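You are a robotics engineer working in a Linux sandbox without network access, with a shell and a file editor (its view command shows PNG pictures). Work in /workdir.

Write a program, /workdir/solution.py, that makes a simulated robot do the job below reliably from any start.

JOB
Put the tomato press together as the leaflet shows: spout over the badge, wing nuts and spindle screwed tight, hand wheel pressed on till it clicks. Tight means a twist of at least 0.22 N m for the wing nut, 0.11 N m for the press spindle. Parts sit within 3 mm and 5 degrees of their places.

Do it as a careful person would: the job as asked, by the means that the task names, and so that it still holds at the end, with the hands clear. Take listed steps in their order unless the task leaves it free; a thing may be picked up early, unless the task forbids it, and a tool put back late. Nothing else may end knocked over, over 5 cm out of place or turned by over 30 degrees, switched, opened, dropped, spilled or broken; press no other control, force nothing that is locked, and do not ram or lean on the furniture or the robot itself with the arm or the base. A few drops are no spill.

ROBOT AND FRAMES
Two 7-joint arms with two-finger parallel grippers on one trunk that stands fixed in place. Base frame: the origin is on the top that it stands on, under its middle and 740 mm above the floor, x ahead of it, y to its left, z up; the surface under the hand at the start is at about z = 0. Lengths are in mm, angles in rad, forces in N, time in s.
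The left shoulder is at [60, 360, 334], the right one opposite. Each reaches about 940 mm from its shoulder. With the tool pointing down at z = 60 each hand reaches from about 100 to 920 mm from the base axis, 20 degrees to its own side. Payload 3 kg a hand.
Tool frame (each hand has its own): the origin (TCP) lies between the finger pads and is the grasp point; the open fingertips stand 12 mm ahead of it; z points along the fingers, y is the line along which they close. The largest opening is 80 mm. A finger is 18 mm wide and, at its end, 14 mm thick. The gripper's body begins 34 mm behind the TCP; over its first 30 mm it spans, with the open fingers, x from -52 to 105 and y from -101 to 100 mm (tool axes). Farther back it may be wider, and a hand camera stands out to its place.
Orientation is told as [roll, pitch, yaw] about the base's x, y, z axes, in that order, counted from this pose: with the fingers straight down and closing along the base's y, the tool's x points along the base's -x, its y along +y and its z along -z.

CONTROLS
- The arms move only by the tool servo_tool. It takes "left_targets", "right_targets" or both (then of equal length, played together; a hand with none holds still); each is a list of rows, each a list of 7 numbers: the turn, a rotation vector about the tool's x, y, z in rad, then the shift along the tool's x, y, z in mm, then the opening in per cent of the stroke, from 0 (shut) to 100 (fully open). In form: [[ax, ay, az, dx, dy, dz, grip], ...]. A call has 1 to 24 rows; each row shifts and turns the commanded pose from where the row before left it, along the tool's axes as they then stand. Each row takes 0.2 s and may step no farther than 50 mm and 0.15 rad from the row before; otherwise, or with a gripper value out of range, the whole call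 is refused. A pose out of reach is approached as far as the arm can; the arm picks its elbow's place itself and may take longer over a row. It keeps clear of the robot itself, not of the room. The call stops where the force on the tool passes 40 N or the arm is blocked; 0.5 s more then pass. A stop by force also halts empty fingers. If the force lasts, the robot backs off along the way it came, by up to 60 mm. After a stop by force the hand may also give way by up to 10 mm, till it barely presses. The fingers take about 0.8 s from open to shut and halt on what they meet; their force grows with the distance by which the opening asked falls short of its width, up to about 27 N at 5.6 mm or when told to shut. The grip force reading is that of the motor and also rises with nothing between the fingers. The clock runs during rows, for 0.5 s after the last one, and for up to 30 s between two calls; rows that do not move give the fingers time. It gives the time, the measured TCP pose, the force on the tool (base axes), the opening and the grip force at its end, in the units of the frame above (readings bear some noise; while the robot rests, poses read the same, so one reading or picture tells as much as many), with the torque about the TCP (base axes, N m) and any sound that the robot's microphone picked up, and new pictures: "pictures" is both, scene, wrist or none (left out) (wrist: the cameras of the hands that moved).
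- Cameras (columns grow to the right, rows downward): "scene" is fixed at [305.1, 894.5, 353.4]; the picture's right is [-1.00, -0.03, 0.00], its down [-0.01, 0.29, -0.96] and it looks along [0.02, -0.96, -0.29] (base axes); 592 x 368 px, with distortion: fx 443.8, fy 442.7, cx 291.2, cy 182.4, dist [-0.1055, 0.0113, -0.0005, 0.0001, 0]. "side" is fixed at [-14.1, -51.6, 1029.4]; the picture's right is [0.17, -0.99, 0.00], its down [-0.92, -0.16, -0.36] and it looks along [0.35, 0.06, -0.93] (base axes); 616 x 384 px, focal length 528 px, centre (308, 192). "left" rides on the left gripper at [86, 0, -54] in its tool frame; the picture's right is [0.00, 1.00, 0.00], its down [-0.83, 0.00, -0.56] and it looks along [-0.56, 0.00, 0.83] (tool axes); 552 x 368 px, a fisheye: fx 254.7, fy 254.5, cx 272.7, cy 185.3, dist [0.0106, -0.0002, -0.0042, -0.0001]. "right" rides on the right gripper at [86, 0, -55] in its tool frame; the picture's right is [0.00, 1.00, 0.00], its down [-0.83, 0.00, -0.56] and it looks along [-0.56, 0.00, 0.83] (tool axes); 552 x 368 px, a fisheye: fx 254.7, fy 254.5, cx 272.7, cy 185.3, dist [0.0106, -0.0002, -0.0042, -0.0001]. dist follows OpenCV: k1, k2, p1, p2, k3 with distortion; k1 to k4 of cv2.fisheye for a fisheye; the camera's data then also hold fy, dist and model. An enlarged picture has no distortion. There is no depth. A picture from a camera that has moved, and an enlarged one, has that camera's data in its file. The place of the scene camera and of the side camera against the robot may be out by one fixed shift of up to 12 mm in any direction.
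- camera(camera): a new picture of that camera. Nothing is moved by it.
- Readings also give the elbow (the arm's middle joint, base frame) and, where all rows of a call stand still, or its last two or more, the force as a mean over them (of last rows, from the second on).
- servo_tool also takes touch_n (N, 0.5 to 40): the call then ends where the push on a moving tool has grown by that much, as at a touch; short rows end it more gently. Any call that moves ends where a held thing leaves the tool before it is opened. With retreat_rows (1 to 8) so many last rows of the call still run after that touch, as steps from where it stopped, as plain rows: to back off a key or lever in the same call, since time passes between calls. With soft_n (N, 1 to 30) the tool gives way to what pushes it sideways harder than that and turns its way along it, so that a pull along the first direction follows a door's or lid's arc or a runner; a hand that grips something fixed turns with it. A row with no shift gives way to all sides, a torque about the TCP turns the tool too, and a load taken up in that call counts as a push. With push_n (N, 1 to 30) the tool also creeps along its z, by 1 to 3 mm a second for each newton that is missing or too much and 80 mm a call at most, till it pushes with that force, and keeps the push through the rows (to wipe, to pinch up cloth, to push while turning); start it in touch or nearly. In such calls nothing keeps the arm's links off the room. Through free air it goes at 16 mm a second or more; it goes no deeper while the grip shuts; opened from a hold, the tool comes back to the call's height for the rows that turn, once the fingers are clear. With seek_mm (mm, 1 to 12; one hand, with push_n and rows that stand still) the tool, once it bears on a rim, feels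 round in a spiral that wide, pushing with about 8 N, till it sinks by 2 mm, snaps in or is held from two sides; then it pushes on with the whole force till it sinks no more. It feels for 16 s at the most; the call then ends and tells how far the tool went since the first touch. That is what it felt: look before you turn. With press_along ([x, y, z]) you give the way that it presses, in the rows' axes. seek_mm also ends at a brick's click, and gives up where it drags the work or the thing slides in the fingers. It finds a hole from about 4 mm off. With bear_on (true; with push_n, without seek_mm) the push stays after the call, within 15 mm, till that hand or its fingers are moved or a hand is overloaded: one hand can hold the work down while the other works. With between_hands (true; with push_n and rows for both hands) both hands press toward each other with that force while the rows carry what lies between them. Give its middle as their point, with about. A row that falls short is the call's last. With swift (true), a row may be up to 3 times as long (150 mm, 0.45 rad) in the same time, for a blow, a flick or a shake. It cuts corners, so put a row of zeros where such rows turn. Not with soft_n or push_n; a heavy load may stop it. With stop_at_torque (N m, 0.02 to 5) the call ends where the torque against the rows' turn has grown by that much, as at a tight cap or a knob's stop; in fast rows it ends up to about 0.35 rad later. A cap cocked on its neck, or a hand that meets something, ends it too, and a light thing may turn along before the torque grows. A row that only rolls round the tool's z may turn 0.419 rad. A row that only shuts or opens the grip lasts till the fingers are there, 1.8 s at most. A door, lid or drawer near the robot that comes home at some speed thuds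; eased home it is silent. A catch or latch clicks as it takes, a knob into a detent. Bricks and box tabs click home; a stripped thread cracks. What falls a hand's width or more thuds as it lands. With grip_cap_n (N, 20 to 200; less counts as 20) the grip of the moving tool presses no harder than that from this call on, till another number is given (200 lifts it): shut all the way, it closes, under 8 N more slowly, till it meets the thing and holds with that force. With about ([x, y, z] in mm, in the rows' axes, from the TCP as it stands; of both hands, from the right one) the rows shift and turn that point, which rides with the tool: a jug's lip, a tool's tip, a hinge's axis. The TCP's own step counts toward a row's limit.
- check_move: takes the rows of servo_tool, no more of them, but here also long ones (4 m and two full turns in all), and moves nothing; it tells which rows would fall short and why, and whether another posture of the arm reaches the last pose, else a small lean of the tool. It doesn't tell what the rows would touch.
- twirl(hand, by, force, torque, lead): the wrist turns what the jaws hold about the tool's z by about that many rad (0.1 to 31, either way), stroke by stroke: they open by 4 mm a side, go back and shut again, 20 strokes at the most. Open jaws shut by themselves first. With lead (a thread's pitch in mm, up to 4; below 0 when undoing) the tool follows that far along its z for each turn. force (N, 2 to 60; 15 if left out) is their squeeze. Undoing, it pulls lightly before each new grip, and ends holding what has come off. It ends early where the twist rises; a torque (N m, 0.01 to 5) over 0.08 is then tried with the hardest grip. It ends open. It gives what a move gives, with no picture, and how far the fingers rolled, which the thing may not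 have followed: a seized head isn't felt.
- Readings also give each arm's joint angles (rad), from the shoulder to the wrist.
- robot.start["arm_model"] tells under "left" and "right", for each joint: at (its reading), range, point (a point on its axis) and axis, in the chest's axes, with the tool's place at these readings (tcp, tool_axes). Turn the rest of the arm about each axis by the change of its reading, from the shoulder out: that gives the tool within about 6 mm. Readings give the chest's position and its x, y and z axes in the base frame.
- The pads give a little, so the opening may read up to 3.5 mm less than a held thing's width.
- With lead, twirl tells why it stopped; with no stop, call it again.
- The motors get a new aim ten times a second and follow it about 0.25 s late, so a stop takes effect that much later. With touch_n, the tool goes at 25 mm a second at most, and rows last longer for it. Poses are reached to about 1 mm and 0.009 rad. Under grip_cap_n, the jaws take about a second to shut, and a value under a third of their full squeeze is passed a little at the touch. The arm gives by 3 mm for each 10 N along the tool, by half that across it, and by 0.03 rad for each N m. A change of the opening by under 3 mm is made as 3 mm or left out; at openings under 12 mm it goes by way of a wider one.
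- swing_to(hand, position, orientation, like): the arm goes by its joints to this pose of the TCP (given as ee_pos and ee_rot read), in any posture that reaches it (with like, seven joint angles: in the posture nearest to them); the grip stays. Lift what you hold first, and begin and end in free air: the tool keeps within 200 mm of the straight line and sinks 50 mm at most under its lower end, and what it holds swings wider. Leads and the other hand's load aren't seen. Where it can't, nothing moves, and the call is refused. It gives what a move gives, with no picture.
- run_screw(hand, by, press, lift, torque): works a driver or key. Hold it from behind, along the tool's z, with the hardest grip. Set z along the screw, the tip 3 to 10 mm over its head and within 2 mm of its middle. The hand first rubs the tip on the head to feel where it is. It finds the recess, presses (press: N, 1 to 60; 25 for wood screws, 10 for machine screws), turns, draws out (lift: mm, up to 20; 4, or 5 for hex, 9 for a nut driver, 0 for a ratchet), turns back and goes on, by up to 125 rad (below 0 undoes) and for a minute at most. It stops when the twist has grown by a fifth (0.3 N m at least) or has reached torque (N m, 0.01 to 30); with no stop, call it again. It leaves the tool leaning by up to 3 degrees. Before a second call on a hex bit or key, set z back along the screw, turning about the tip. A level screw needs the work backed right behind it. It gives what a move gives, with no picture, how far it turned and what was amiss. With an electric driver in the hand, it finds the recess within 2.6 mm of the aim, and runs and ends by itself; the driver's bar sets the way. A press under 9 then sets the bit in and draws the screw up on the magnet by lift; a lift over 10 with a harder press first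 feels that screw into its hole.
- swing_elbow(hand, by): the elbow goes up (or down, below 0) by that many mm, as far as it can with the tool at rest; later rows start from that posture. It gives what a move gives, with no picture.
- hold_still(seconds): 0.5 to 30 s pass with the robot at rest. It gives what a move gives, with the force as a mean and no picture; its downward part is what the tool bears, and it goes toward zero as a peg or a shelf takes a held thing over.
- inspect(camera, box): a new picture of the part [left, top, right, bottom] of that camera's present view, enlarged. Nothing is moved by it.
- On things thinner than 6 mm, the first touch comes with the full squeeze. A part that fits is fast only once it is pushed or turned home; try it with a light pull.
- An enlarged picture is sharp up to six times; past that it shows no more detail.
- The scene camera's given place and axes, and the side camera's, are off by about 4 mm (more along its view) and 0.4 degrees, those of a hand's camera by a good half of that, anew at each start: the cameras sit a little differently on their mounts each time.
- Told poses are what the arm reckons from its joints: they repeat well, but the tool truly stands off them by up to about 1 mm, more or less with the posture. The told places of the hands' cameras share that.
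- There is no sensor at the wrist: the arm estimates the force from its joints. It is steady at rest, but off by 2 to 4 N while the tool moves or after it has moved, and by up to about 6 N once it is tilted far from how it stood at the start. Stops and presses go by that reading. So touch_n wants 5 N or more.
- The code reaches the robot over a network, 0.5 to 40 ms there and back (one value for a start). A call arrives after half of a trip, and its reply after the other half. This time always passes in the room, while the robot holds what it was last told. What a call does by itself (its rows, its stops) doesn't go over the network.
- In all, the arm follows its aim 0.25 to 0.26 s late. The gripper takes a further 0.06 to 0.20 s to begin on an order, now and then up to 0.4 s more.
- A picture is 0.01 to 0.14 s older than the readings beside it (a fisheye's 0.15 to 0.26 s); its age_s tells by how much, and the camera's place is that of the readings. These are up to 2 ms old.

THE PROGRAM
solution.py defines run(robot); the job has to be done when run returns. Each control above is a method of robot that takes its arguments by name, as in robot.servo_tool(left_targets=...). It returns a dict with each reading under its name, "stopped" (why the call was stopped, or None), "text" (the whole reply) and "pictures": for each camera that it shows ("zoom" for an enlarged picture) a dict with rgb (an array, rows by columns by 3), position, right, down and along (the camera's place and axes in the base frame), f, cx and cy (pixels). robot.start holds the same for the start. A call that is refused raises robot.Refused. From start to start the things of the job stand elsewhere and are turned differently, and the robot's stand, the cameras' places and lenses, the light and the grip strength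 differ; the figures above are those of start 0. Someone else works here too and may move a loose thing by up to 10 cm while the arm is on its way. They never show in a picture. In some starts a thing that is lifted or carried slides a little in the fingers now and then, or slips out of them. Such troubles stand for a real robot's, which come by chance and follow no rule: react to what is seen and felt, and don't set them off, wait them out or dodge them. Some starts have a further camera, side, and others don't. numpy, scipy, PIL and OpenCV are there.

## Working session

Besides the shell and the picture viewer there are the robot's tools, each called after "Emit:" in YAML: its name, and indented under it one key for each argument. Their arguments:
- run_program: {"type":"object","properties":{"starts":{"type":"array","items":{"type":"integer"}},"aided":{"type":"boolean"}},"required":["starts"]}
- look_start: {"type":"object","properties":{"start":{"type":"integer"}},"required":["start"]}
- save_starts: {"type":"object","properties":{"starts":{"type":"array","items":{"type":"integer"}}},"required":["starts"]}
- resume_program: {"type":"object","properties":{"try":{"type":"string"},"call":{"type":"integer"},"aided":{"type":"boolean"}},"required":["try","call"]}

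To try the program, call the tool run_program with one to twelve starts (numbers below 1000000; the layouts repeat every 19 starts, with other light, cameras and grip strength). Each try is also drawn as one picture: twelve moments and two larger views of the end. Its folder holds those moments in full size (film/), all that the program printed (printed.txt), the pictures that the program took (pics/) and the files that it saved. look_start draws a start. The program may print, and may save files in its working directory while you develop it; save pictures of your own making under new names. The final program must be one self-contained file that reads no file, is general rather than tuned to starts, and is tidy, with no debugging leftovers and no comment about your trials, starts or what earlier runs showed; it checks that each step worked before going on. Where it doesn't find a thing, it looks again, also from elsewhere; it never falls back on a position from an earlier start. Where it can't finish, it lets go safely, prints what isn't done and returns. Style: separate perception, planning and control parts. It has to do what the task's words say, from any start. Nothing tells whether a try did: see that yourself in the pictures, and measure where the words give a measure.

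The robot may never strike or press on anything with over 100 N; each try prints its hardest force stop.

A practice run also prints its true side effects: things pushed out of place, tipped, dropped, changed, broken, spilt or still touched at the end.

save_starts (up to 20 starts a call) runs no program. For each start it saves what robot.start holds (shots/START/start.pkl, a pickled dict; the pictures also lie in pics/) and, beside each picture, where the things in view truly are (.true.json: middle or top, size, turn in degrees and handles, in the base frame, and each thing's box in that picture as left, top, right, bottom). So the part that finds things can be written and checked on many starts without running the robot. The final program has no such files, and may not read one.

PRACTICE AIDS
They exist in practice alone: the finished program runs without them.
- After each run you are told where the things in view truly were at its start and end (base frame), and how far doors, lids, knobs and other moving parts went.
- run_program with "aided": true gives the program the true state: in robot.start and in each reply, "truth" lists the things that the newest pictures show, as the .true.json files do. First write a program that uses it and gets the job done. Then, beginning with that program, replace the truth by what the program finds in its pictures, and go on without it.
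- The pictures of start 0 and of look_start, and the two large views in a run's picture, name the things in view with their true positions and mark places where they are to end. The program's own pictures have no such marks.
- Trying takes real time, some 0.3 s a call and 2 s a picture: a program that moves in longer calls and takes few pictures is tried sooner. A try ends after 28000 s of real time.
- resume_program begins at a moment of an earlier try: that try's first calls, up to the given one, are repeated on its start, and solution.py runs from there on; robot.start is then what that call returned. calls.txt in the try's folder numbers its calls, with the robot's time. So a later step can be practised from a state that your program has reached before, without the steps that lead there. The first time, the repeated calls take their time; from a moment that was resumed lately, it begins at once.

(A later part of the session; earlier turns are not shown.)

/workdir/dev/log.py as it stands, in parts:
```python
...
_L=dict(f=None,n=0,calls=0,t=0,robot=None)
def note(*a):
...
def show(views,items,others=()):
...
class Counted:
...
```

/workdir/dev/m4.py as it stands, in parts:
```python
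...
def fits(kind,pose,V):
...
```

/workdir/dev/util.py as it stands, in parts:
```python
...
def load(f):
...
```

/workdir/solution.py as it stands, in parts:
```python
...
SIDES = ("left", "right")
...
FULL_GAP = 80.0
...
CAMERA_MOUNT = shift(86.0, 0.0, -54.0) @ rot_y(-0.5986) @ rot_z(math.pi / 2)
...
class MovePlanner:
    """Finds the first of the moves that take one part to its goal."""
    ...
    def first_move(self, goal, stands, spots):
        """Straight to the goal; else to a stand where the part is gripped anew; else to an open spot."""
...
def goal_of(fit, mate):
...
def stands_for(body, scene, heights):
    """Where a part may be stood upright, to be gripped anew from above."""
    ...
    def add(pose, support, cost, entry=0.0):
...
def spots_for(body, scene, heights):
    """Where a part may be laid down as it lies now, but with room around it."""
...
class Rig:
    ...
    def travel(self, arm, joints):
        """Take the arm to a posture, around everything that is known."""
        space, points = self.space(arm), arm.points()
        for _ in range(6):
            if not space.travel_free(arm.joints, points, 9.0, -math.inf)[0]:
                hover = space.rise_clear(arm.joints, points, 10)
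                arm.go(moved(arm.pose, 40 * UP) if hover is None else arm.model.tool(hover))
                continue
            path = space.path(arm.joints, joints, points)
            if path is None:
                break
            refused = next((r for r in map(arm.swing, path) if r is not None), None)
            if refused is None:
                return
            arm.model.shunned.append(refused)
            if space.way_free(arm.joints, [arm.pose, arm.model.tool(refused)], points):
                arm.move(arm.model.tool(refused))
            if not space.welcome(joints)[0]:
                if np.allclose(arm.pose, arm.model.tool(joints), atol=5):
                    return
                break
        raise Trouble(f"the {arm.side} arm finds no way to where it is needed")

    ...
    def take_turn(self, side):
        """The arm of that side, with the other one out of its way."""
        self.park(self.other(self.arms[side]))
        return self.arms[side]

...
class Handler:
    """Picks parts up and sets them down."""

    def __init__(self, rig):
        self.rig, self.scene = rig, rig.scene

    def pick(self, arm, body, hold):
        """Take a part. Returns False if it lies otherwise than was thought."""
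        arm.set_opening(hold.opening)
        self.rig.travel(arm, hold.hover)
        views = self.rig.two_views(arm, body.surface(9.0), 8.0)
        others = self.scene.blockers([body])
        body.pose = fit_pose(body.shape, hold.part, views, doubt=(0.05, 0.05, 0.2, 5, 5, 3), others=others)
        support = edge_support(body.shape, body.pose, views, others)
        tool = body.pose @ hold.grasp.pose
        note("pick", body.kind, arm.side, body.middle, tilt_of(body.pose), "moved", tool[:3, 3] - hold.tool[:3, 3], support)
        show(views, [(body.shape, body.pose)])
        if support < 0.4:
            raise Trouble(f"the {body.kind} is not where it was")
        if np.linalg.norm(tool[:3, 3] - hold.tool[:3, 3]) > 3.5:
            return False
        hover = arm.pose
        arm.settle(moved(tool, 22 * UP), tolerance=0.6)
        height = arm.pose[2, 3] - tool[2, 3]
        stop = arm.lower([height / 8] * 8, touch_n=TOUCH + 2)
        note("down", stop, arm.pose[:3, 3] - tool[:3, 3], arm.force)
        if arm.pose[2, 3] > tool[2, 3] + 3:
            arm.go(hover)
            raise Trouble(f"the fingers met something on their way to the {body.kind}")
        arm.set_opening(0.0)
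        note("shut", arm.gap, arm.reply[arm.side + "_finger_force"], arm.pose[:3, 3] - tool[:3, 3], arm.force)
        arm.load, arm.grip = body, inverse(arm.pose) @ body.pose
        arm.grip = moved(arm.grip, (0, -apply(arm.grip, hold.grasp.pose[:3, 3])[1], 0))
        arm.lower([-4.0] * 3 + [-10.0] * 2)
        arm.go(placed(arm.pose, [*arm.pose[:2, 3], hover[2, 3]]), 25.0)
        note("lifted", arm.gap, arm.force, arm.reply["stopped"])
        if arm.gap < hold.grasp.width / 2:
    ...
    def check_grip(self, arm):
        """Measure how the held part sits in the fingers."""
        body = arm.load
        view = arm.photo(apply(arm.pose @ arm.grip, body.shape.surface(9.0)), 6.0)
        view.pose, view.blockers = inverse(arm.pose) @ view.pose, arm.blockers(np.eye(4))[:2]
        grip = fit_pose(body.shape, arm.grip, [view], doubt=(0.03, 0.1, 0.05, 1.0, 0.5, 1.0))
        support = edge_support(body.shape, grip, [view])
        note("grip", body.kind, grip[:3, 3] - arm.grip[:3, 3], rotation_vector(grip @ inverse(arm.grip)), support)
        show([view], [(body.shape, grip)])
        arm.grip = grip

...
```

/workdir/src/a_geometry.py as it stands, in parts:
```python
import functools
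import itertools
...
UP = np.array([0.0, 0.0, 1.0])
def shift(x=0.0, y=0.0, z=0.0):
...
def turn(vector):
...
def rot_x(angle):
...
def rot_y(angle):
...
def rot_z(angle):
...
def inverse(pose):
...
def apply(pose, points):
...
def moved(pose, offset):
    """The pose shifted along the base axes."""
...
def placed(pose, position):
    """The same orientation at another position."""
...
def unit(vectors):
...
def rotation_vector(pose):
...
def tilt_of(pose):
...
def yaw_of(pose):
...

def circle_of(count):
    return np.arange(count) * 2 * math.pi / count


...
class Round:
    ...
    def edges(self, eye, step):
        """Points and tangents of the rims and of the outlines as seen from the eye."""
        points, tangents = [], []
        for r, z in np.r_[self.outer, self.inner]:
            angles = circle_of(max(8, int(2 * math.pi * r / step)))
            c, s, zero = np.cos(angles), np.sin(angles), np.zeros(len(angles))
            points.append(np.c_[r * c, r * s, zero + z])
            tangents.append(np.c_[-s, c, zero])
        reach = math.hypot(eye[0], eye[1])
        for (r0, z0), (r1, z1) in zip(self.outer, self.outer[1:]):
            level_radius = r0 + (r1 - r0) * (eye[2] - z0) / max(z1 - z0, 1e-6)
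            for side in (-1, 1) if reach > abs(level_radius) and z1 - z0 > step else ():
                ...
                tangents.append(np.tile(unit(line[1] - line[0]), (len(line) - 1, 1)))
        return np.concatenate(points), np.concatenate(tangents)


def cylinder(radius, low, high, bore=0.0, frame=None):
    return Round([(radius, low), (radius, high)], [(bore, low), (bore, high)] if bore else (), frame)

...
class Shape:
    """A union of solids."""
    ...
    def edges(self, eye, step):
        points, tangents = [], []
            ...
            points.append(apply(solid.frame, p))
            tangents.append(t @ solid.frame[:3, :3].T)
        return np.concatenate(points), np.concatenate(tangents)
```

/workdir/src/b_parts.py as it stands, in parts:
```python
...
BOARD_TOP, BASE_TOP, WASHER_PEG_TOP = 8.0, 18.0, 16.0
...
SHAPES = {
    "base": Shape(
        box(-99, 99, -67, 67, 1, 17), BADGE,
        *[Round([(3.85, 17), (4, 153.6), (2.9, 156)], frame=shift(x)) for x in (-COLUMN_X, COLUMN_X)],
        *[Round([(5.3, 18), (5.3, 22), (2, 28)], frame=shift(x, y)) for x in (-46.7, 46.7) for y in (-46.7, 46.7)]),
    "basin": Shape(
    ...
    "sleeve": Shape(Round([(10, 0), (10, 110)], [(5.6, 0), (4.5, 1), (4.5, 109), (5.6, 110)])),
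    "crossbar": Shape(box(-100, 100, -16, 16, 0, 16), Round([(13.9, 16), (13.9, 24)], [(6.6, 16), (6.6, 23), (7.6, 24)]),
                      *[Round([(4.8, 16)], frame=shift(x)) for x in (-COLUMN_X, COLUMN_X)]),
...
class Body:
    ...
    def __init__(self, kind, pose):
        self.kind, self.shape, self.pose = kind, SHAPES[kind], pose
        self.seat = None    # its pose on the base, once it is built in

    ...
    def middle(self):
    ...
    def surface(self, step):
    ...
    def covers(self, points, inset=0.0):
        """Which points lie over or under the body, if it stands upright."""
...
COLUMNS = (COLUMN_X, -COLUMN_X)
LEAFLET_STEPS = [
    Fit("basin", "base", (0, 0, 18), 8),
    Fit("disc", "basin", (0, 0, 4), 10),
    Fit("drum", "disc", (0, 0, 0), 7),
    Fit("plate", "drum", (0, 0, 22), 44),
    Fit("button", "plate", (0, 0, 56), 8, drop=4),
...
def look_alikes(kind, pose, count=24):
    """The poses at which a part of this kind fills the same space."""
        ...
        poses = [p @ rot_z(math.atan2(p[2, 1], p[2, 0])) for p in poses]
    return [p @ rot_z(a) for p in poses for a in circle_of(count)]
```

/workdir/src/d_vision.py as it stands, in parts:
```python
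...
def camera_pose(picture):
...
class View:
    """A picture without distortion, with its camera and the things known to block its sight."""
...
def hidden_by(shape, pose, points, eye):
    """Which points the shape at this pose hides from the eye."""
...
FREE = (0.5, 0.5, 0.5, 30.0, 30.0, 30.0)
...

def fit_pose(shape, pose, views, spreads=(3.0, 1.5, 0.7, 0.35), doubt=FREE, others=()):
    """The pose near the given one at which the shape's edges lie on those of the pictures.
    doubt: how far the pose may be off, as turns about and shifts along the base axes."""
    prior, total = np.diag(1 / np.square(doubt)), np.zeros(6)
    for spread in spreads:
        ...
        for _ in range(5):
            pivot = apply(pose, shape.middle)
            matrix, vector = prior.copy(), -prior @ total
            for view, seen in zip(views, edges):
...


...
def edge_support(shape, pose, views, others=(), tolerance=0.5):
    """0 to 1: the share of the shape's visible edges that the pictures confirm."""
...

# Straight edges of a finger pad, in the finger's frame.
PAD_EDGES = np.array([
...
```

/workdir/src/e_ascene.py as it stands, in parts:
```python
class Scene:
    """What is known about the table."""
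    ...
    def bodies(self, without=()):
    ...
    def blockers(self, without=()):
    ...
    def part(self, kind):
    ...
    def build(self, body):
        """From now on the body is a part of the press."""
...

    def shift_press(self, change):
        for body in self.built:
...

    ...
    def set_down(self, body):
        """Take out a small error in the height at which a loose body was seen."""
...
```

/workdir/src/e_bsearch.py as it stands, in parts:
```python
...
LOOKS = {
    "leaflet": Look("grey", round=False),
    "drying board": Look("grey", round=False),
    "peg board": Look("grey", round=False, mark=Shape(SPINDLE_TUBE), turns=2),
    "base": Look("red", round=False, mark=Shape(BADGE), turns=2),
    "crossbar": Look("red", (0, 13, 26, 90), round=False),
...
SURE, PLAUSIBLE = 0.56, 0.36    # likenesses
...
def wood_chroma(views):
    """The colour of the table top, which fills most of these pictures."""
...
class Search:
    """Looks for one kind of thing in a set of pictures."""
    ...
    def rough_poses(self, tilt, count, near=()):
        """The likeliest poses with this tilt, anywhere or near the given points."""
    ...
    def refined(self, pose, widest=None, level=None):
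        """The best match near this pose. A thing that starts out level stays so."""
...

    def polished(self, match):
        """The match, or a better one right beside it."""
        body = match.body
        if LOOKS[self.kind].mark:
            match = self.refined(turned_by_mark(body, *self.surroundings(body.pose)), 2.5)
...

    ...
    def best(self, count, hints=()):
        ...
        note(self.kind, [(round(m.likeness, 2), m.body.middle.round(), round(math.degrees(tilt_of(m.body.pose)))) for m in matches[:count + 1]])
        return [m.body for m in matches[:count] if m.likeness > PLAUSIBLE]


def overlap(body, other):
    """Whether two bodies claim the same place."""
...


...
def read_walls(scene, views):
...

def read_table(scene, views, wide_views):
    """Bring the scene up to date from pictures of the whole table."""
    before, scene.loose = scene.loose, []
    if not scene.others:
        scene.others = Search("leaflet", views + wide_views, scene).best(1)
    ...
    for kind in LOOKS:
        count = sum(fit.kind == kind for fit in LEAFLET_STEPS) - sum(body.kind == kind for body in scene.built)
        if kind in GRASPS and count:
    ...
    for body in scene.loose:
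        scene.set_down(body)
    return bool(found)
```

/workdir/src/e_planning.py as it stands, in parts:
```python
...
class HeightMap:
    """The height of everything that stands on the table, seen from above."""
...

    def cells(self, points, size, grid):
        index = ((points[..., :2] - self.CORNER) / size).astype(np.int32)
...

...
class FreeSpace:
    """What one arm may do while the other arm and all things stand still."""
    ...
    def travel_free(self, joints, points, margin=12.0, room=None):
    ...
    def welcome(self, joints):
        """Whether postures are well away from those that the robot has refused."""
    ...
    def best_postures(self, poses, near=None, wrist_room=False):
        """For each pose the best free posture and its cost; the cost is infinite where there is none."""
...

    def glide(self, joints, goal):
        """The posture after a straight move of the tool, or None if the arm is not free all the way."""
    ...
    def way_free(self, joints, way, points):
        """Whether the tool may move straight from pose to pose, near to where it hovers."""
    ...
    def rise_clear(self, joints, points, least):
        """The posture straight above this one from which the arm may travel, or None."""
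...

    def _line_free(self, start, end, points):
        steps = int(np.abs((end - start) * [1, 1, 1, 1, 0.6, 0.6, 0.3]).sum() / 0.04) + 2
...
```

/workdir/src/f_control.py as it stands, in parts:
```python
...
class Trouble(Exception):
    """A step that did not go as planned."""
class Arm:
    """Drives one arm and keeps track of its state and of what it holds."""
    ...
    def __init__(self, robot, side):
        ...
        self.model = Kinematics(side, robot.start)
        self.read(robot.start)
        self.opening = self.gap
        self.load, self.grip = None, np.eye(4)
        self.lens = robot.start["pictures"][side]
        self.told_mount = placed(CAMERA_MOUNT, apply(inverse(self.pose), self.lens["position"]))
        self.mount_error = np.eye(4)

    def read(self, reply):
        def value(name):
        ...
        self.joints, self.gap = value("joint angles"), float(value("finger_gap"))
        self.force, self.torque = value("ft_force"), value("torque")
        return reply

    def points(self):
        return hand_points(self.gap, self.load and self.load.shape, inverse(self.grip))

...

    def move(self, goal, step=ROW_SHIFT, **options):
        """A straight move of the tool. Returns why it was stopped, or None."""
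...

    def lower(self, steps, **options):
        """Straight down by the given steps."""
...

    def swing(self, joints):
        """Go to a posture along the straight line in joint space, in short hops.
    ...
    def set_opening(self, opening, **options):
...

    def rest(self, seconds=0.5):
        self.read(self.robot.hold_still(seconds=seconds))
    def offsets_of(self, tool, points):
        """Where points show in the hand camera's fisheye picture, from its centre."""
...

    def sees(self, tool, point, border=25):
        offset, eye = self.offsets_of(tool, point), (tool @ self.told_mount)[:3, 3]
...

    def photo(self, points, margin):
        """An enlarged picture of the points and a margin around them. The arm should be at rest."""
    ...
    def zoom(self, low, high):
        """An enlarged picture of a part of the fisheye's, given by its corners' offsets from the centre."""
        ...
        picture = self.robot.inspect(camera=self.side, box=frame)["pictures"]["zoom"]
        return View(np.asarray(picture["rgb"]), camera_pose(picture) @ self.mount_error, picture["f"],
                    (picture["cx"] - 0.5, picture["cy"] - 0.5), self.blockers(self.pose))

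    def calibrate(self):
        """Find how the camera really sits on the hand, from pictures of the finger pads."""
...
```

View /workdir/v/a.jpg

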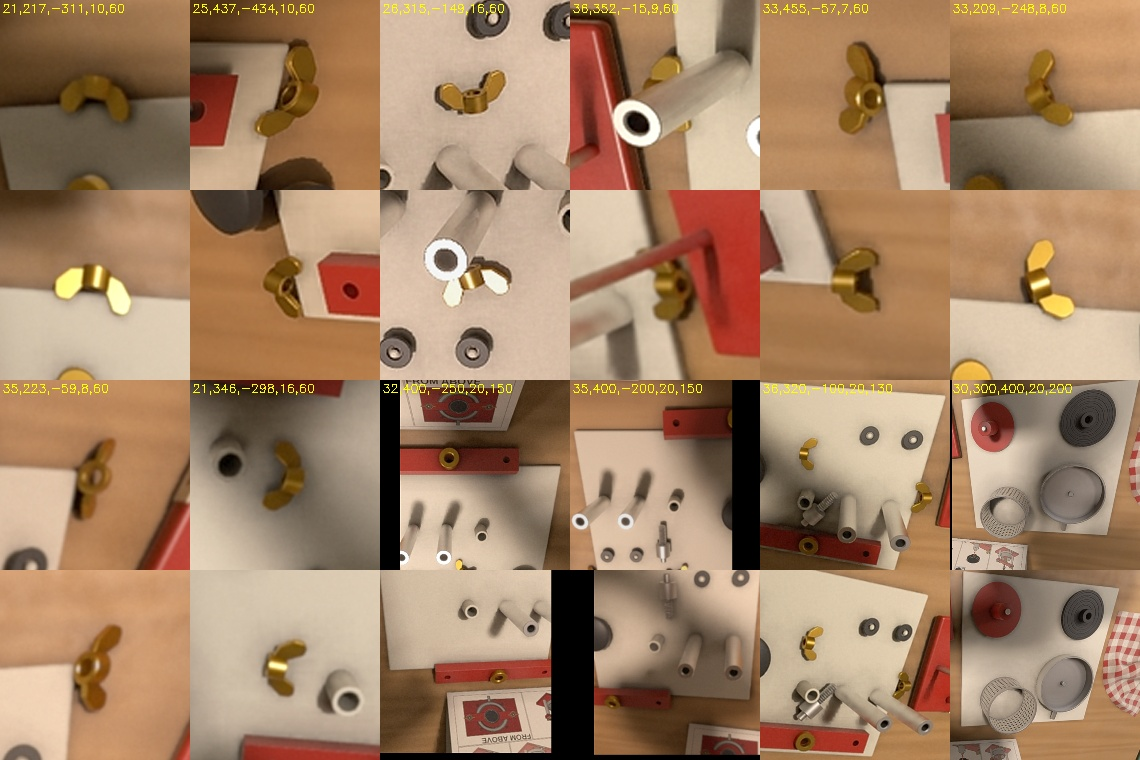

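```bash
cd /workdir && python3 - <<'E'
def sub(f,*pairs):
    s=open(f).read()
    for a,b in zip(pairs[::2],pairs[1::2]):
        assert a in s,(f,a)
        s=s.replace(a,b,1)
    open(f,'w').write(s)
open('dev/sub.py','w').write('''def sub(f,*pairs):
    s=open(f).read()
    for a,b in zip(pairs[::2],pairs[1::2]):
        assert a in s,(f,a)
        s=s.replace(a,b,1)
    open(f,'w').write(s)
def cut(f,a,b,new):
    s=open(f).read();i=s.index(a);j=s.index(b,i) if b else len(s)
    open(f,'w').write(s[:i]+new+s[j:])
''')
exec(open('dev/sub.py').read())
sub('src/a_geometry.py','import functools','import copy\nimport functools',
'''def circle_of(count):''','''def angle_between(first, second):
    """The turn from one pose to another."""
    return np.linalg.norm(rotation_vector(inverse(first) @ second))


def distance_between(first, second):
    return np.linalg.norm(first[:3, 3] - second[:3, 3])


def circle_of(count):''',
'''        return np.concatenate(points), np.concatenate(tangents)


# ======================================================================================
# The parts''' if False else '''            tangents.append(t @ solid.frame[:3, :3].T)
        return np.concatenate(points), np.concatenate(tangents)
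''','''            tangents.append(t @ solid.frame[:3, :3].T)
        return np.concatenate(points), np.concatenate(tangents)


def joined(pieces):
    """One shape out of several, each at its pose."""
    solids = []
    for shape, pose in pieces:
        for solid in map(copy.copy, shape.solids):
            solid.frame = pose @ solid.frame
            solids.append(solid)
    return Shape(*solids)
''')
sub('src/b_parts.py','''    return [p @ rot_z(a) for p in poses for a in circle_of(count)]
''','''    return [p @ rot_z(a) for p in poses for a in circle_of(count)]


def nearest_alike(kind, pose, reference):
    return max(look_alikes(kind, pose, 180), key=lambda alike: (alike[:3, :3] * reference[:3, :3]).sum())
''','''        self.seat = None    # its pose on the base, once it is built in''','''        self.seat = np.eye(4)    # its pose on the base, once it is built in''')
sub('src/d_vision.py','''def fit_pose(shape, pose, views, spreads=(3.0, 1.5, 0.7, 0.35), doubt=FREE, others=()):
    """The pose near the given one at which the shape's edges lie on those of the pictures.
    doubt: how far the pose may be off, as turns about and shifts along the base axes."""
''','''def fit_pose(shape, pose, views, spreads=(3.0, 1.5, 0.7, 0.35), doubt=FREE, others=(), about=None):
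    """The pose near the given one at which the shape's edges lie on those of the pictures.
    doubt: how far the pose may be off, as turns and shifts (base axes) of a point of the shape."""
''','''            pivot = apply(pose, shape.middle)
''','''            pivot = apply(pose, shape.middle if about is None else about)
''')
sub('src/e_ascene.py','''    def shift_press(self''','''    def press_shape(self):
        return joined((body.shape, body.seat) for body in self.built)

    def shift_press(self''')
sub('src/e_planning.py','''    def cells(self''','''    def raised(self, height, nearest_x):
        """The map as if things of this height stood everywhere beyond the given x."""
        result, first = copy.copy(self), int((nearest_x - self.CORNER[0]) / self.CELL)
        result.heights, result._grown = self.heights.copy(), {}
        result.heights[first:] = np.maximum(self.heights[first:], height)
        return result

    def cells(self''',
'''    def glide(self''','''    def lookout(self, eye, aim, near, points):
        """A posture in which the hand's camera looks from about this place at the aim, or None."""
        poses, misses = [], []
        for offset in ((0, 0, 0), (0, 0, 40), (30, 0, 0), (-30, 0, 0), (0, 30, 0), (0, -30, 0)):
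            camera = shift(*np.add(eye, offset))
            along = unit(aim - camera[:3, 3])
            for sign in (1, -1):
                right = unit(np.cross(np.cross(along, (0, sign, 0)), along))
                camera[:3, :3] = np.c_[right, np.cross(along, right), along]
                poses.append(camera @ rot_x(-0.19) @ inverse(CAMERA_MOUNT))
                misses.append(np.linalg.norm(offset) / 40)
        joints, costs = self.best_postures(poses, near)
        order = [k for k in np.argsort(costs + misses) if costs[k] < np.inf]
        return next((joints[k] for k in order if self.travel_free(joints[k], points)[0]), None)

    def glide(self''')
cut('src/f_control.py','    def move(self','    def lower(self','''    def move(self, *way, step=ROW_SHIFT, **options):
        """Straight moves of the tool from pose to pose. Returns why they were stopped, or None."""
        rows = []
        for start, goal in zip((self.pose, *way), way):
            change = inverse(start) @ goal
            spin = rotation_vector(change)
            count = int(max(np.linalg.norm(change[:3, 3]) / step, np.linalg.norm(spin) / self.ROW_TURN)) + 1
            rows += [[*spin / count, *turn(-spin * k / count)[:3, :3] @ change[:3, 3] / count] for k in range(count)]
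        return self.rows(rows, **options)

    def go(self, *way, **options):
        """The same through free air, where nothing should stop the tool."""
        stop = self.move(*way, **options)
        if stop or distance_between(self.pose, way[-1]) > 8:
            raise Trouble(f"the {self.side} hand did not get where it was sent ({stop or 'out of reach'})")

    def settle(self, goal, point=(0.0, 0.0, 0.0), tolerance=0.35, lean=0.012):
        """Go to a pose, and correct until the given point of the tool is where that pose has it."""
        self.go(goal, step=25.0)
        for _ in range(5):
            miss, leaning = apply(goal, point) - apply(self.pose, point), angle_between(self.pose, goal) > lean
            if np.linalg.norm(miss[:2]) < tolerance and abs(miss[2]) < 1.0 and not leaning:
                break
            self.go(goal if leaning else moved(self.pose, 0.7 * miss))
        note("settle", _, miss, angle_between(self.pose, goal))

''')
cut('src/f_control.py','    def lower(self','    def swing(self','''    def lower(self, distance, step, **options):
        """Straight down, or up, in rows of at most one step. Returns why that was stopped, or None."""
        count = int(abs(distance) / step) + 1
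        return self.rows([[0, 0, 0, *(-distance / count * self.pose[2, :3])]] * count, **options)

''')
cut('src/f_control.py','    def sees(self','    def photo(self','''    def share_seen(self, tool, points, others):
        """The share of the points that the camera would show with the hand at this pose."""
        offsets, eye = self.offsets_of(tool, points), (tool @ self.told_mount)[:3, 3]
        seen = ((offsets > self.FIELD[0] + 10) & (offsets < self.FIELD[1] - 10)).all(1)
        for blocker in self.blockers(tool) + others:
            seen[seen] = ~hidden_by(*blocker, points[seen], eye)
        return seen.mean()

''')
sub('src/f_control.py','''        return View(np.asarray(picture["rgb"]), camera_pose(picture) @ self.mount_error, picture["f"],
                    (picture["cx"] - 0.5, picture["cy"] - 0.5), self.blockers(self.pose))
''','''        view = View(np.asarray(picture["rgb"]), camera_pose(picture) @ self.mount_error, picture["f"],
                    (picture["cx"] - 0.5, picture["cy"] - 0.5), self.blockers(self.pose))
        view.wood = self.wood
        return view
''','''        self.mount_error = np.eye(4)
''','''        self.mount_error, self.wood = np.eye(4), np.zeros(2)
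''')
E
cat > src/g_skills.py <<'E'


# ======================================================================================
# Control II: both arms among the things on the table
# ======================================================================================

PARKED = {"left": np.array([-0.6, -0.75, 0, 2.35, 0, 1.54, 0]), "right": np.array([0.0, -0.75, 0, 2.35, 0, 1.54, 0])}
TALLEST_LOOSE_THING = 160.0
TOUCH, BUMP = 7.0, 15.0    # forces (N) that end a careful move, and a move through what should be air


class Rig:
    """Moves the arms without collisions."""

    def __init__(self, robot, scene):
        self.scene = scene
        self.arms = {side: Arm(robot, side) for side in SIDES}

    def other(self, arm):
        return self.arms["left" if arm.side == "right" else "right"]

    def holder(self):
        """The arm that has a part in its fingers, if any."""
        return next((arm for arm in self.arms.values() if arm.load), None)

    def heights(self, without=()):
        """Until the leaflet has been seen, the far part of the table is kept clear of."""
        heights = HeightMap(self.scene.bodies([*without, *(arm.load for arm in self.arms.values())]))
        heights = heights if self.scene.built else heights.raised(TALLEST_LOOSE_THING, 100.0)
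        return heights if self.scene.others else heights.raised(SHAPES["leaflet"].high[2] + 7, 540.0)

    def space(self, arm, heights=None, other_joints=None):
        other = self.other(arm)
        return FreeSpace(heights or self.heights(), self.scene.walls, arm.model, other.model,
                         other.joints if other_joints is None else other_joints)

    def spaces(self, arm):
        """The arm's free space if loose things might stand anywhere, and as they were last seen."""
        heights = self.heights()
        return self.space(arm, heights.raised(TALLEST_LOOSE_THING, 100.0)), self.space(arm, heights)

    def rise(self, arm, spaces):
        """Lift the hand straight up to where it may travel."""
        for _ in range(3):
            for space in spaces:
                top = space.above(arm.joints, arm.points())
                if top is arm.joints:
                    return
                if top is not None:
                    return arm.go(arm.model.tool(top))
            arm.go(moved(arm.pose, 40 * UP), touch_n=BUMP)

    def cross(self, arm, joints, spaces):
        """Swing from one posture over the things to another one."""
        points = arm.points()
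        for _ in range(5):
            usable = (s for s in spaces if s.travel_free([arm.joints, joints], points, 7.0, -math.inf).all())
            path = next(filter(None, (space.path(arm.joints, joints, points) for space in usable)), None)
            if path is None:
                break
            refused = next((r for r in map(arm.swing, path) if r is not None), None)
            if refused is None:
                return
            arm.model.shunned.append(refused)
            if spaces[-1].way_free(arm.joints, [arm.pose, arm.model.tool(refused)], points):
                arm.move(arm.model.tool(refused))
            if not spaces[-1].welcome(joints)[0]:
                if distance_between(arm.pose, arm.model.tool(joints)) < 5:
                    return
                break
        raise Trouble(f"the {arm.side} arm finds no way to where it is needed")

    def travel(self, arm, joints):
        """Take the arm to a posture: up, across, and down with care."""
        spaces = self.spaces(arm)
        self.rise(arm, spaces)
        top = spaces[0].above(joints, arm.points())
        self.cross(arm, joints if top is None else top, spaces)
        if distance_between(arm.pose, arm.model.tool(joints)) > 8:
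            arm.go(arm.model.tool(joints), step=10.0, touch_n=BUMP)

    def park(self, arm):
        if np.abs(arm.joints - PARKED[arm.side]).max() > 0.2:
            self.travel(arm, PARKED[arm.side])

    def take_turn(self, side):
        """The arm of that side, with the other one out of its way."""
        self.park(self.other(self.arms[side]))
        return self.arms[side]


# ======================================================================================
# Control III: going to look
# ======================================================================================

class Observer:
    """Takes the pictures that tell where things are, and keeps the scene up to date."""

    # The lines across the table along which each hand looks, at first and when something is missing.
    LANES = [{"left": 290, "right": -220}, {"left": 120, "right": -380}, {"left": 440, "right": -50}]
    TABLE_FRAMES = (((-180, -165), (45, 60)), ((-45, -165), (180, 60)))
    ROOM_FRAMES = (((-180, -170), (180, 70)),)
    STEPS_ASIDE = [(0, 0, 0)] + [(reach * math.cos(a), reach * math.sin(a), lift)
                                 for a in circle_of(12) for reach in (45, 80) for lift in (0, 30, 70)]

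    def __init__(self, rig):
        self.rig, self.scene = rig, rig.scene

    def _look_from(self, arm, eye, aim, frames):
        joints = self.rig.spaces(arm)[0].lookout(eye, aim, arm.joints, arm.points())
        if joints is None:
            return []
        self.rig.travel(arm, joints)
        arm.rest()
        return [arm.zoom(*frame) for frame in frames]

    def _sweep(self, side, y):
        """Pictures of a strip of the table from three places, and one of the room behind it."""
        arm = self.rig.take_turn(side)
        if not arm.load:
            arm.set_opening(FULL_GAP)
        views = [view for eye in ((450, y, 420), (210, y + 110, 420), (210, y - 110, 420))
                 for view in self._look_from(arm, eye, (325, y, 0), self.TABLE_FRAMES)]
        wide = [] if self.scene.others else self._look_from(arm, (230, y - 60, 450), (600, y - 170, 50), self.ROOM_FRAMES)
        if views and not arm.wood.any():
            arm.wood[:] = wood_chroma(views)
        return views, wide

    def survey(self, wanted):
        """Look over the whole table, and from more places until the press and the wanted kinds of part are found."""
        views, wide_views = [], []
        holder = self.rig.holder()
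        for lanes in self.LANES:
            for side in sorted(SIDES, key=lambda s: np.abs(self.rig.arms[s].joints - PARKED[s]).max() < 0.2):
                near, wide = self._sweep(side, lanes[side])
                views, wide_views = views + near, wide_views + wide
            if wide_views:
                read_walls(self.scene, views + wide_views)
            press_found = read_table(self.scene, views, wide_views, holder and holder.load)
            note("survey", [(b.kind, b.middle.round()) for b in self.scene.bodies()])
            if press_found and set(wanted) <= {body.kind for body in self.scene.loose}:
                return

    def close_views(self, arm, subjects, margin, others=()):
        """Pictures of each subject (some points) from two places near the hand's pose, to which it returns."""
        home, space, hand = arm.pose, self.rig.space(arm), arm.points()
        points = np.concatenate([subject[::len(subject) // 40 + 1] for subject in subjects])
        poses = [moved(home, step) for step in self.STEPS_ASIDE]
        ways = [[home, placed(home, [*home[:2, 3], pose[2, 3]]), pose] for pose in poses]
        sights = unit([(pose @ CAMERA_MOUNT)[:3, 3] - points.mean(0) for pose in poses])
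        merits = np.array([arm.share_seen(pose, points, list(others)) - 0.002 * step[2] + 0.1 * (not any(step))
                           for pose, step in zip(poses, self.STEPS_ASIDE)]) + 0.3 * sights[:, 2]
        pairs = merits + merits[:, None] + 1.6 * np.minimum(np.arccos(np.clip(sights @ sights.T, -1, 1)), 0.5)
        free = functools.lru_cache(None)(lambda k: k == 0 or space.way_free(arm.joints, ways[k], hand))
        ranked = (divmod(k, len(poses)) for k in np.argsort(-pairs, axis=None))
        views = []
        for k in sorted(set(next(pair for pair in ranked if free(pair[0]) and free(pair[1]))), reverse=True):
            if k:
                arm.go(*ways[k][1:])
            arm.rest()
            views += [arm.photo(subject, margin) for subject in subjects]
            if k:
                arm.go(*ways[k][1::-1])
        return views

    def locate_press(self, views, others=()):
        """Fit the press as it is built so far to close views. Returns how well they confirm it."""
        shape, pose = self.scene.press_shape(), self.scene.built[0].pose
        found = fit_pose(shape, pose, views, (3.0, 1.5, 0.7), (1e-4, 1e-4, 0.02, 3, 3, 2), others)
        self.scene.shift_press(found @ inverse(pose))
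        support = edge_support(shape, found, views, others, 0.7)
        note("press", found[:3, 3], yaw_of(found), "moved", found[:3, 3] - pose[:3, 3], support)
        return support

    def locate_support(self, arm, hold, place):
        """Measure where the thing is onto which the held part is to go."""
        support, shape = place.support, arm.load.shape
        if support not in self.scene.built and not place.entry:
            return
        middles = [(x, 0, 0) for x in COLUMNS] if arm.load.kind == "crossbar" else [(0, 0, 0)]
        radius = 5.0 if arm.load.kind in ("crossbar", "sleeve", "washer", "nut", "button") else shape.high[0] + 8
        ring = np.array([(radius * math.cos(a), radius * math.sin(a), place.entry + 1) for a in circle_of(12)])
        others = self.scene.blockers([arm.load, support])
        views = self.close_views(arm, [apply(hold.part, ring + middle) for middle in middles], 22.0, others)
        doubt, spreads = (1e-4, 1e-4, 0.01, 3, 3, 2), (3.0, 1.5, 0.7, 0.35)
        if support in self.scene.built:
            if self.locate_press(views) < 0.4:
                show(views, self.scene.blockers([arm.load]))
                raise Trouble("the press is not where it was")
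            doubt, spreads = (1e-4, 1e-4, 0.005, 1, 1, 0.7), spreads[2:]
        others = self.scene.blockers([arm.load, support])
        pose = fit_pose(support.shape, support.pose, views, spreads, doubt, others)
        note("support", support.kind, pose[:3, 3], "moved", pose[:3, 3] - support.pose[:3, 3], edge_support(support.shape, pose, views, others))
        show(views, [(support.shape, pose)], others)
        support.pose = pose

    def examine(self, arm, body):
        """Measure a loose part's pose from close by; if it is on the press, the press's too."""
        views = self.close_views(arm, [body.surface(9.0)], 14.0, self.scene.blockers([body]))
        if self.scene.built[0].covers(body.middle) and body.middle[2] > BASE_TOP:
            self.locate_press(views, [(body.shape, body.pose)])
        area = body.middle[:2] + np.array([[-1], [1]]) * (15 + body.shape.reach / 3)
        match = Search(body.kind, views, self.scene, area, without=[body]).close_up(body.pose)
        note("examine", body.kind, match.body.middle, tilt_of(match.body.pose), "moved", match.body.middle - body.middle, match.likeness)
        show(views, [(body.shape, match.body.pose)], self.scene.blockers([body]))
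        if match.likeness < PLAUSIBLE + 0.1:
            raise Trouble(f"the {body.kind} is not where it was")
        body.pose = match.body.pose

    def measure_grip(self, arm):
        """Measure how the held part sits in the fingers."""
        body = arm.load
        arm.rest()
        view = arm.photo(apply(arm.pose @ arm.grip, body.shape.surface(9.0)), 8.0)
        view.pose, view.blockers = inverse(arm.pose) @ view.pose, arm.blockers(np.eye(4))[:2]
        grip, support = held_pose(body.shape, arm.grip, view)
        note("grip", body.kind, arm.gap, grip[:3, 3] - arm.grip[:3, 3], rotation_vector(grip @ inverse(arm.grip)), support)
        show([view], [(body.shape, grip)])
        arm.grip = grip


# ======================================================================================
# Control IV: taking and placing parts
# ======================================================================================

class Handler:
    """Picks parts up and sets them down."""

    def __init__(self, rig, observer):
        self.rig, self.scene, self.observer = rig, rig.scene, observer

    def approach(self, arm, body, hold):
        """Hover over a part and look at it. Returns the tool's pose for the grip, or None if the part
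        lies so differently that the grip has to be planned again."""
        arm.set_opening(hold.opening)
        self.rig.travel(arm, hold.hover)
        expected = body.pose
        self.observer.examine(arm, body)
        tool = nearest_alike(body.kind, body.pose, hold.part) @ hold.grasp.pose
        miss = (tool - hold.tool)[:3, 3] * [1, 1, 0.7]
        if np.linalg.norm(miss) < 3.5 and angle_between(tool, hold.tool) < 0.1:
            return tool
        note("replan", miss, angle_between(tool, hold.tool))
        self.scene.set_down(body)
        return None

    def reach(self, arm, body, tool):
        """Bring the open fingers down around a part."""
        arm.settle(moved(tool, 22 * UP), tolerance=0.6, lean=0.02)
        stop = arm.lower(arm.pose[2, 3] - tool[2, 3] + 0.5, 2.5, touch_n=TOUCH + 2)
        note("down", bool(stop), arm.pose[:3, 3] - tool[:3, 3], arm.force)
        if arm.pose[2, 3] > tool[2, 3] + 3:
            raise Trouble(f"the fingers met something on their way to the {body.kind}")

    def pick(self, arm, body, hold, tool):
        hover = arm.pose[2, 3]
        self.reach(arm, body, tool)
        arm.set_opening(0.0)
        note("shut", arm.gap, arm.pose[:3, 3] - tool[:3, 3], arm.force)
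        if abs(arm.gap + 0.5 - hold.grasp.width) > min(0.5 * hold.grasp.width, 5.0):
            raise Trouble(f"the fingers did not close on the {body.kind} as they should")
        arm.take(body, moved(inverse(arm.pose) @ tool, (0, -(inverse(arm.pose) @ tool)[1, 3], 0)) @ inverse(hold.grasp.pose))
        arm.lower(-12.0, 4.0)
        arm.go(placed(arm.pose, [*arm.pose[:2, 3], hover]), step=20.0)
        self.observer.measure_grip(arm)

    def insert(self, arm, target, hold, place):
        """Lower the held part onto its seat by feel. Returns whether it got there."""
        tool = target @ inverse(arm.grip)
        arm.settle(moved(tool, (place.entry + 5) * UP), arm.grip[:3, 3], lean=0.008)
        end = hold.rise if place.drop else -3.0
        for height, step in ((max(place.entry - 5, 4), 1.0), (4 + hold.rise, 4.0), (end, 1.0)):
            if arm.pose[2, 3] > tool[2, 3] + height + 0.5:
                stop = arm.lower(arm.pose[2, 3] - tool[2, 3] - height, step, touch_n=TOUCH)
                note("lower", stop and stop[:60], apply(arm.pose, arm.grip[:3, 3]) - target[:3, 3], arm.force, arm.torque)
                if stop:
                    break
        return arm.pose[2, 3] < tool[2, 3] + hold.rise + 3.0

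    def put(self, arm, hold, place):
        """Take the held part to a place and seat it there, still holding it."""
        self.rig.travel(arm, hold.hover)
        seat, hover = inverse(place.support.pose) @ hold.part, arm.pose
        for _ in range(3):
            self.observer.locate_support(arm, hold, place)
            self.observer.measure_grip(arm)
            hold = hold._replace(part=place.support.pose @ seat)
            if self.insert(arm, hold.part, hold, place):
                arm.load.pose = hold.part
                return
            arm.go(placed(arm.pose, [*arm.pose[:2, 3], hover[2, 3]]), hover, step=10.0)
        raise Trouble(f"the {arm.load.kind} does not go onto the {place.support.kind}")

    def let_go(self, arm, hold):
        arm.load = None
        arm.set_opening(hold.opening)
        note("open", arm.gap, arm.force)
        arm.lower(-12.0, 4.0)
        arm.go(placed(arm.pose, [*arm.pose[:2, 3], arm.model.tool(hold.hover)[2, 3]]), step=25.0)
E
python3 - <<'E'
exec(open('/workdir/dev/sub.py').read())
import os;os.chdir('/workdir')
sub('src/e_planning.py','''    def _line_free(self''','''    def above(self, joints, points):
        """This posture if the arm may travel from it, else one straight above it, else None."""
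        return joints if self.travel_free(joints, points, 9.0, -math.inf)[0] else self.rise_clear(joints, points, 10)

    def _line_free(self''')
sub('src/f_control.py','''    def rest(self''','''    def take(self, body, grip):
        """Note that the fingers hold this body, at this pose in the tool's frame."""
        self.load, self.grip, self.load_width = body, grip, self.gap

    def rest(self''','''        self.load, self.grip = None, np.eye(4)
''','''        self.load, self.grip, self.load_width = None, np.eye(4), 0.0
''','''        self.read(robot.start)
        self.opening = self.gap
''','','''        self.lens = robot''','''        self.read(robot.start)
        self.opening = self.gap
        self.lens = robot''','''        self.force, self.torque = value("ft_force"), value("torque")
        return reply
''','''        self.force, self.torque = value("ft_force"), value("torque")
        if self.load and self.gap < self.load_width / 4:
            lost, self.load = self.load, None
            raise Trouble(f"the {lost.kind} slipped out of the fingers")
''')
sub('src/e_bsearch.py','''def overlap(body''','''    def close_up(self, pose):
        """The best match in close views of a thing that should lie at this pose."""
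        match = self.polished(self.refined(pose, 5.0), False)
        if match.likeness < 0.7:
            poses = [pose for tilt in LOOKS[self.kind].tilts for pose in self.rough_poses(tilt, 3)]
            match = self.polished(max([match] + [self.refined(pose) for pose in poses], key=lambda m: m.merit))
        return match


def overlap(body''','''        return [m.body for m in matches[:count] if m.likeness > PLAUSIBLE]


    def close_up''','''        return [m.body for m in matches[:count] if m.likeness > PLAUSIBLE]

    def close_up''','''    def polished(self, match):
        """The match, or a better one right beside it."""
        body = match.body
        if LOOKS[self.kind].mark:''','''    def polished(self, match, any_turn=True):
        """The match, or a better one right beside it."""
        body = match.body
        if LOOKS[self.kind].mark and any_turn:''',
'''def read_table(scene, views, wide_views):
    """Bring the scene up to date from pictures of the whole table."""
    before, scene.loose = scene.loose, []
''','''def read_table(scene, views, wide_views, held=None):
    """Bring the scene up to date from pictures of the whole table. Returns whether they show the press."""
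    before, scene.loose = [body for body in scene.loose if body is not held], []
    present = [body.kind for body in scene.built + [held] if body]
''','''sum(body.kind == kind for body in scene.built)''','''present.count(kind)''','''        scene.set_down(body)
    return bool(found)''','''        scene.set_down(body)
    scene.loose += [held] if held else []
    return bool(found)''')
sub('src/d_vision.py','''# Straight edges of a finger pad''','''def held_pose(shape, grip, view):
    """The pose of a held part in the tool's frame, from a picture in that frame, and how well it fits.
    If the part is not where it was, it may have slid or swung between the pads."""
    def fitted(start, doubt):
        pose = fit_pose(shape, start, [view], doubt=doubt, about=apply(inverse(start), (0, 0, 4)))
        return pose, edge_support(shape, pose, [view])

    best = fitted(grip, (0.03, 0.08, 0.05, 1.0, 0.5, 1.0))
    if best[1] < 0.68:
        starts = [shift(x, 0, z + 4) @ rot_y(pitch) @ shift(z=-4) @ grip
                  for x, z, pitch in itertools.product((-4, 0, 4), (-3, 0, 4), (-0.25, 0, 0.25))]
        other = max((fitted(start, (0.15, 0.2, 0.1, 3.0, 0.7, 3.0)) for start in starts), key=lambda fit: fit[1])
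        best = other if other[1] > best[1] + 0.06 else best
    return best


# Straight edges of a finger pad''')
E
cat > dev/y5.py <<'E'
def save_state(tag,rig,extra=None):
    sc=rig.scene;f=lambda L:[(b.kind,b.pose,b.seat) for b in L]
    _pk.dump(dict(calls=_L['calls'],loose=f(sc.loose),built=f(sc.built),boards=f(sc.boards),others=f(sc.others),walls=sc.walls,extra=extra,
        arms={s:dict(mount_error=a.mount_error,wood=a.wood,opening=a.opening,grip=a.grip,load_width=a.load_width,load=sc.loose.index(a.load) if a.load else None) for s,a in rig.arms.items()}),open('state_%04d_%s.pkl'%(_L['calls'],tag),'wb'))
def run(robot):
    robot=Counted(robot)
    sc=Scene();rig=Rig(robot,sc);ob=Observer(rig);hd=Handler(rig,ob)
    for a in rig.arms.values():
        a.move(placed(a.pose,[430,max(a.pose[1,3],-350),370]));a.calibrate()
    ob.survey([f.kind for f in LEAFLET_STEPS])
    for fit in LEAFLET_STEPS[:10]:
        save_state(fit.kind,rig)
        body=[b for b in sc.loose if b.kind==fit.kind][0]
        for rep in range(5):
            H=rig.heights([body]);sp={s:rig.space(a,H,PARKED[rig.other(a).side]) for s,a in rig.arms.items()}
            goal=goal_of(fit,sc.part(fit.mate))
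            m=MovePlanner(body,sp).first_move(goal,stands_for(body,sc,H),spots_for(body,sc,H))
            note('=====',fit.kind,m.side,m.pick.grasp.lean,m.cost,m.place is goal,m.pick.opening,m.put.opening,m.put.rise)
            arm=rig.take_turn(m.side)
            tool=hd.approach(arm,body,m.pick)
            if tool is None: continue
            hd.pick(arm,body,m.pick,tool)
            hd.put(arm,m.put,m.place);hd.let_go(arm,m.put);ob.examine(arm,body)
            note('off',(inverse(sc.part(fit.mate).pose)@body.pose)[:3,3]-fit.seat,yaw_of(inverse(sc.built[0].pose)@body.pose))
            if m.place is goal: break
        sc.build(body)
    save_state('end',rig)
E
python3 build.py dev/log.py dev/y5.py && python3 -c "exec(open('solution.py').read())"
```

```text
(no output)
```

Emit:
run_program:
  starts: [23]
  aided: true

```text
start 23: the program crashed; ended at 346 s after 243 calls; force stops 1, the hardest at 40 N; side effects: none; picture: runs/021_start23/film.png
truly, at the start (base frame, mm): press base middle [297.0, 57.0, 78.0], turned -95.0 degrees; juice basin middle [401.0, 410.0, 21.0], turned -90.0 degrees; draining disc middle [257.0, 415.0, 19.0], turned -90.0 degrees; pierced drum middle [415.0, 255.0, 41.0], turned -90.0 degrees; pressing plate middle [270.0, 260.0, 40.0], turned -90.0 degrees; thrust button middle [205.0, -130.0, 12.0], turned 98.0 degrees; press crossbar middle [430.0, -200.0, 20.0], turned -90.0 degrees; column sleeve middle [360.0, -100.0, 63.0], turned -90.0 degrees; washer middle [270.0, -95.0, 18.0], turned -90.0 degrees; column sleeve middle [360.0, -155.0, 63.0], turned -90.0 degrees; washer middle [270.0, -145.0, 18.0], turned -90.0 degrees; wing nut middle [226.0, -172.0, 16.0], turned 0.0 degrees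; wing nut middle [310.0, -250.0, 16.0], turned -136.0 degrees; press spindle middle [232.0, -210.0, 20.0], turned -165.0 degrees; hand wheel middle [337.0, -328.0, 22.0], turned -112.0 degrees; press leaflet middle [614.0, 76.0, 133.0], turned -95.0 degrees
truly, at the end (base frame, mm): press base middle [295.0, 59.0, 78.0], turned -93.0 degrees; juice basin middle [286.0, 59.0, 31.0], turned -93.0 degrees; draining disc middle [298.0, 59.0, 33.0], turned -20.0 degrees; pierced drum middle [299.0, 60.0, 55.0], turned -115.0 degrees; pressing plate middle [270.0, 260.0, 40.0], turned -90.0 degrees; thrust button middle [205.0, -130.0, 12.0], turned 98.0 degrees; press crossbar middle [430.0, -200.0, 20.0], turned -90.0 degrees; column sleeve middle [360.0, -100.0, 63.0], turned -90.0 degrees; washer middle [270.0, -95.0, 18.0], turned -90.0 degrees; column sleeve middle [360.0, -155.0, 63.0], turned -90.0 degrees; washer middle [270.0, -145.0, 18.0], turned -90.0 degrees; wing nut middle [226.0, -172.0, 16.0], turned 0.0 degrees; wing nut middle [310.0, -250.0, 16.0], turned -136.0 degrees; press spindle middle [232.0, -210.0, 20.0], turned -165.0 degrees; hand wheel middle [337.0, -328.0, 22.0], turned -112.0 degrees
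Traceback (most recent call last):
  File "solution.py", line 2159, in run
    tool=hd.approach(arm,body,m.pick)
  File "solution.py", line 2044, in approach
    self.rig.travel(arm, hold.hover)
    ~~~~~~~~~~~~~~~^^^^^^^^^^^^^^^^^
  File "solution.py", line 1886, in travel
    self.cross(arm, joints if top is None else top, spaces)
    ~~~~~~~~~~^^^^^^^^^^^^^^^^^^^^^^^^^^^^^^^^^^^^^^^^^^^^^
  File "solution.py", line 1869, in cross
    refused = next((r for r in map(arm.swing, path) if r is not None), None)
  File "solution.py", line 1869, in <genexpr>
    refused = next((r for r in map(arm.swing, path) if r is not None), None)
                               ~~~^^^^^^^^^^^^^^^^^
  File "solution.py", line 1749, in swing
    raise Trouble(f"the {self.side} arm was stopped: {self.reply['stopped']}")
<run_path>.Trouble: the right arm was stopped: stopped (right hand): the force on the tool passed its limit at 40 N (the readings are from after the stop); the commanded pose is now the measured one
```

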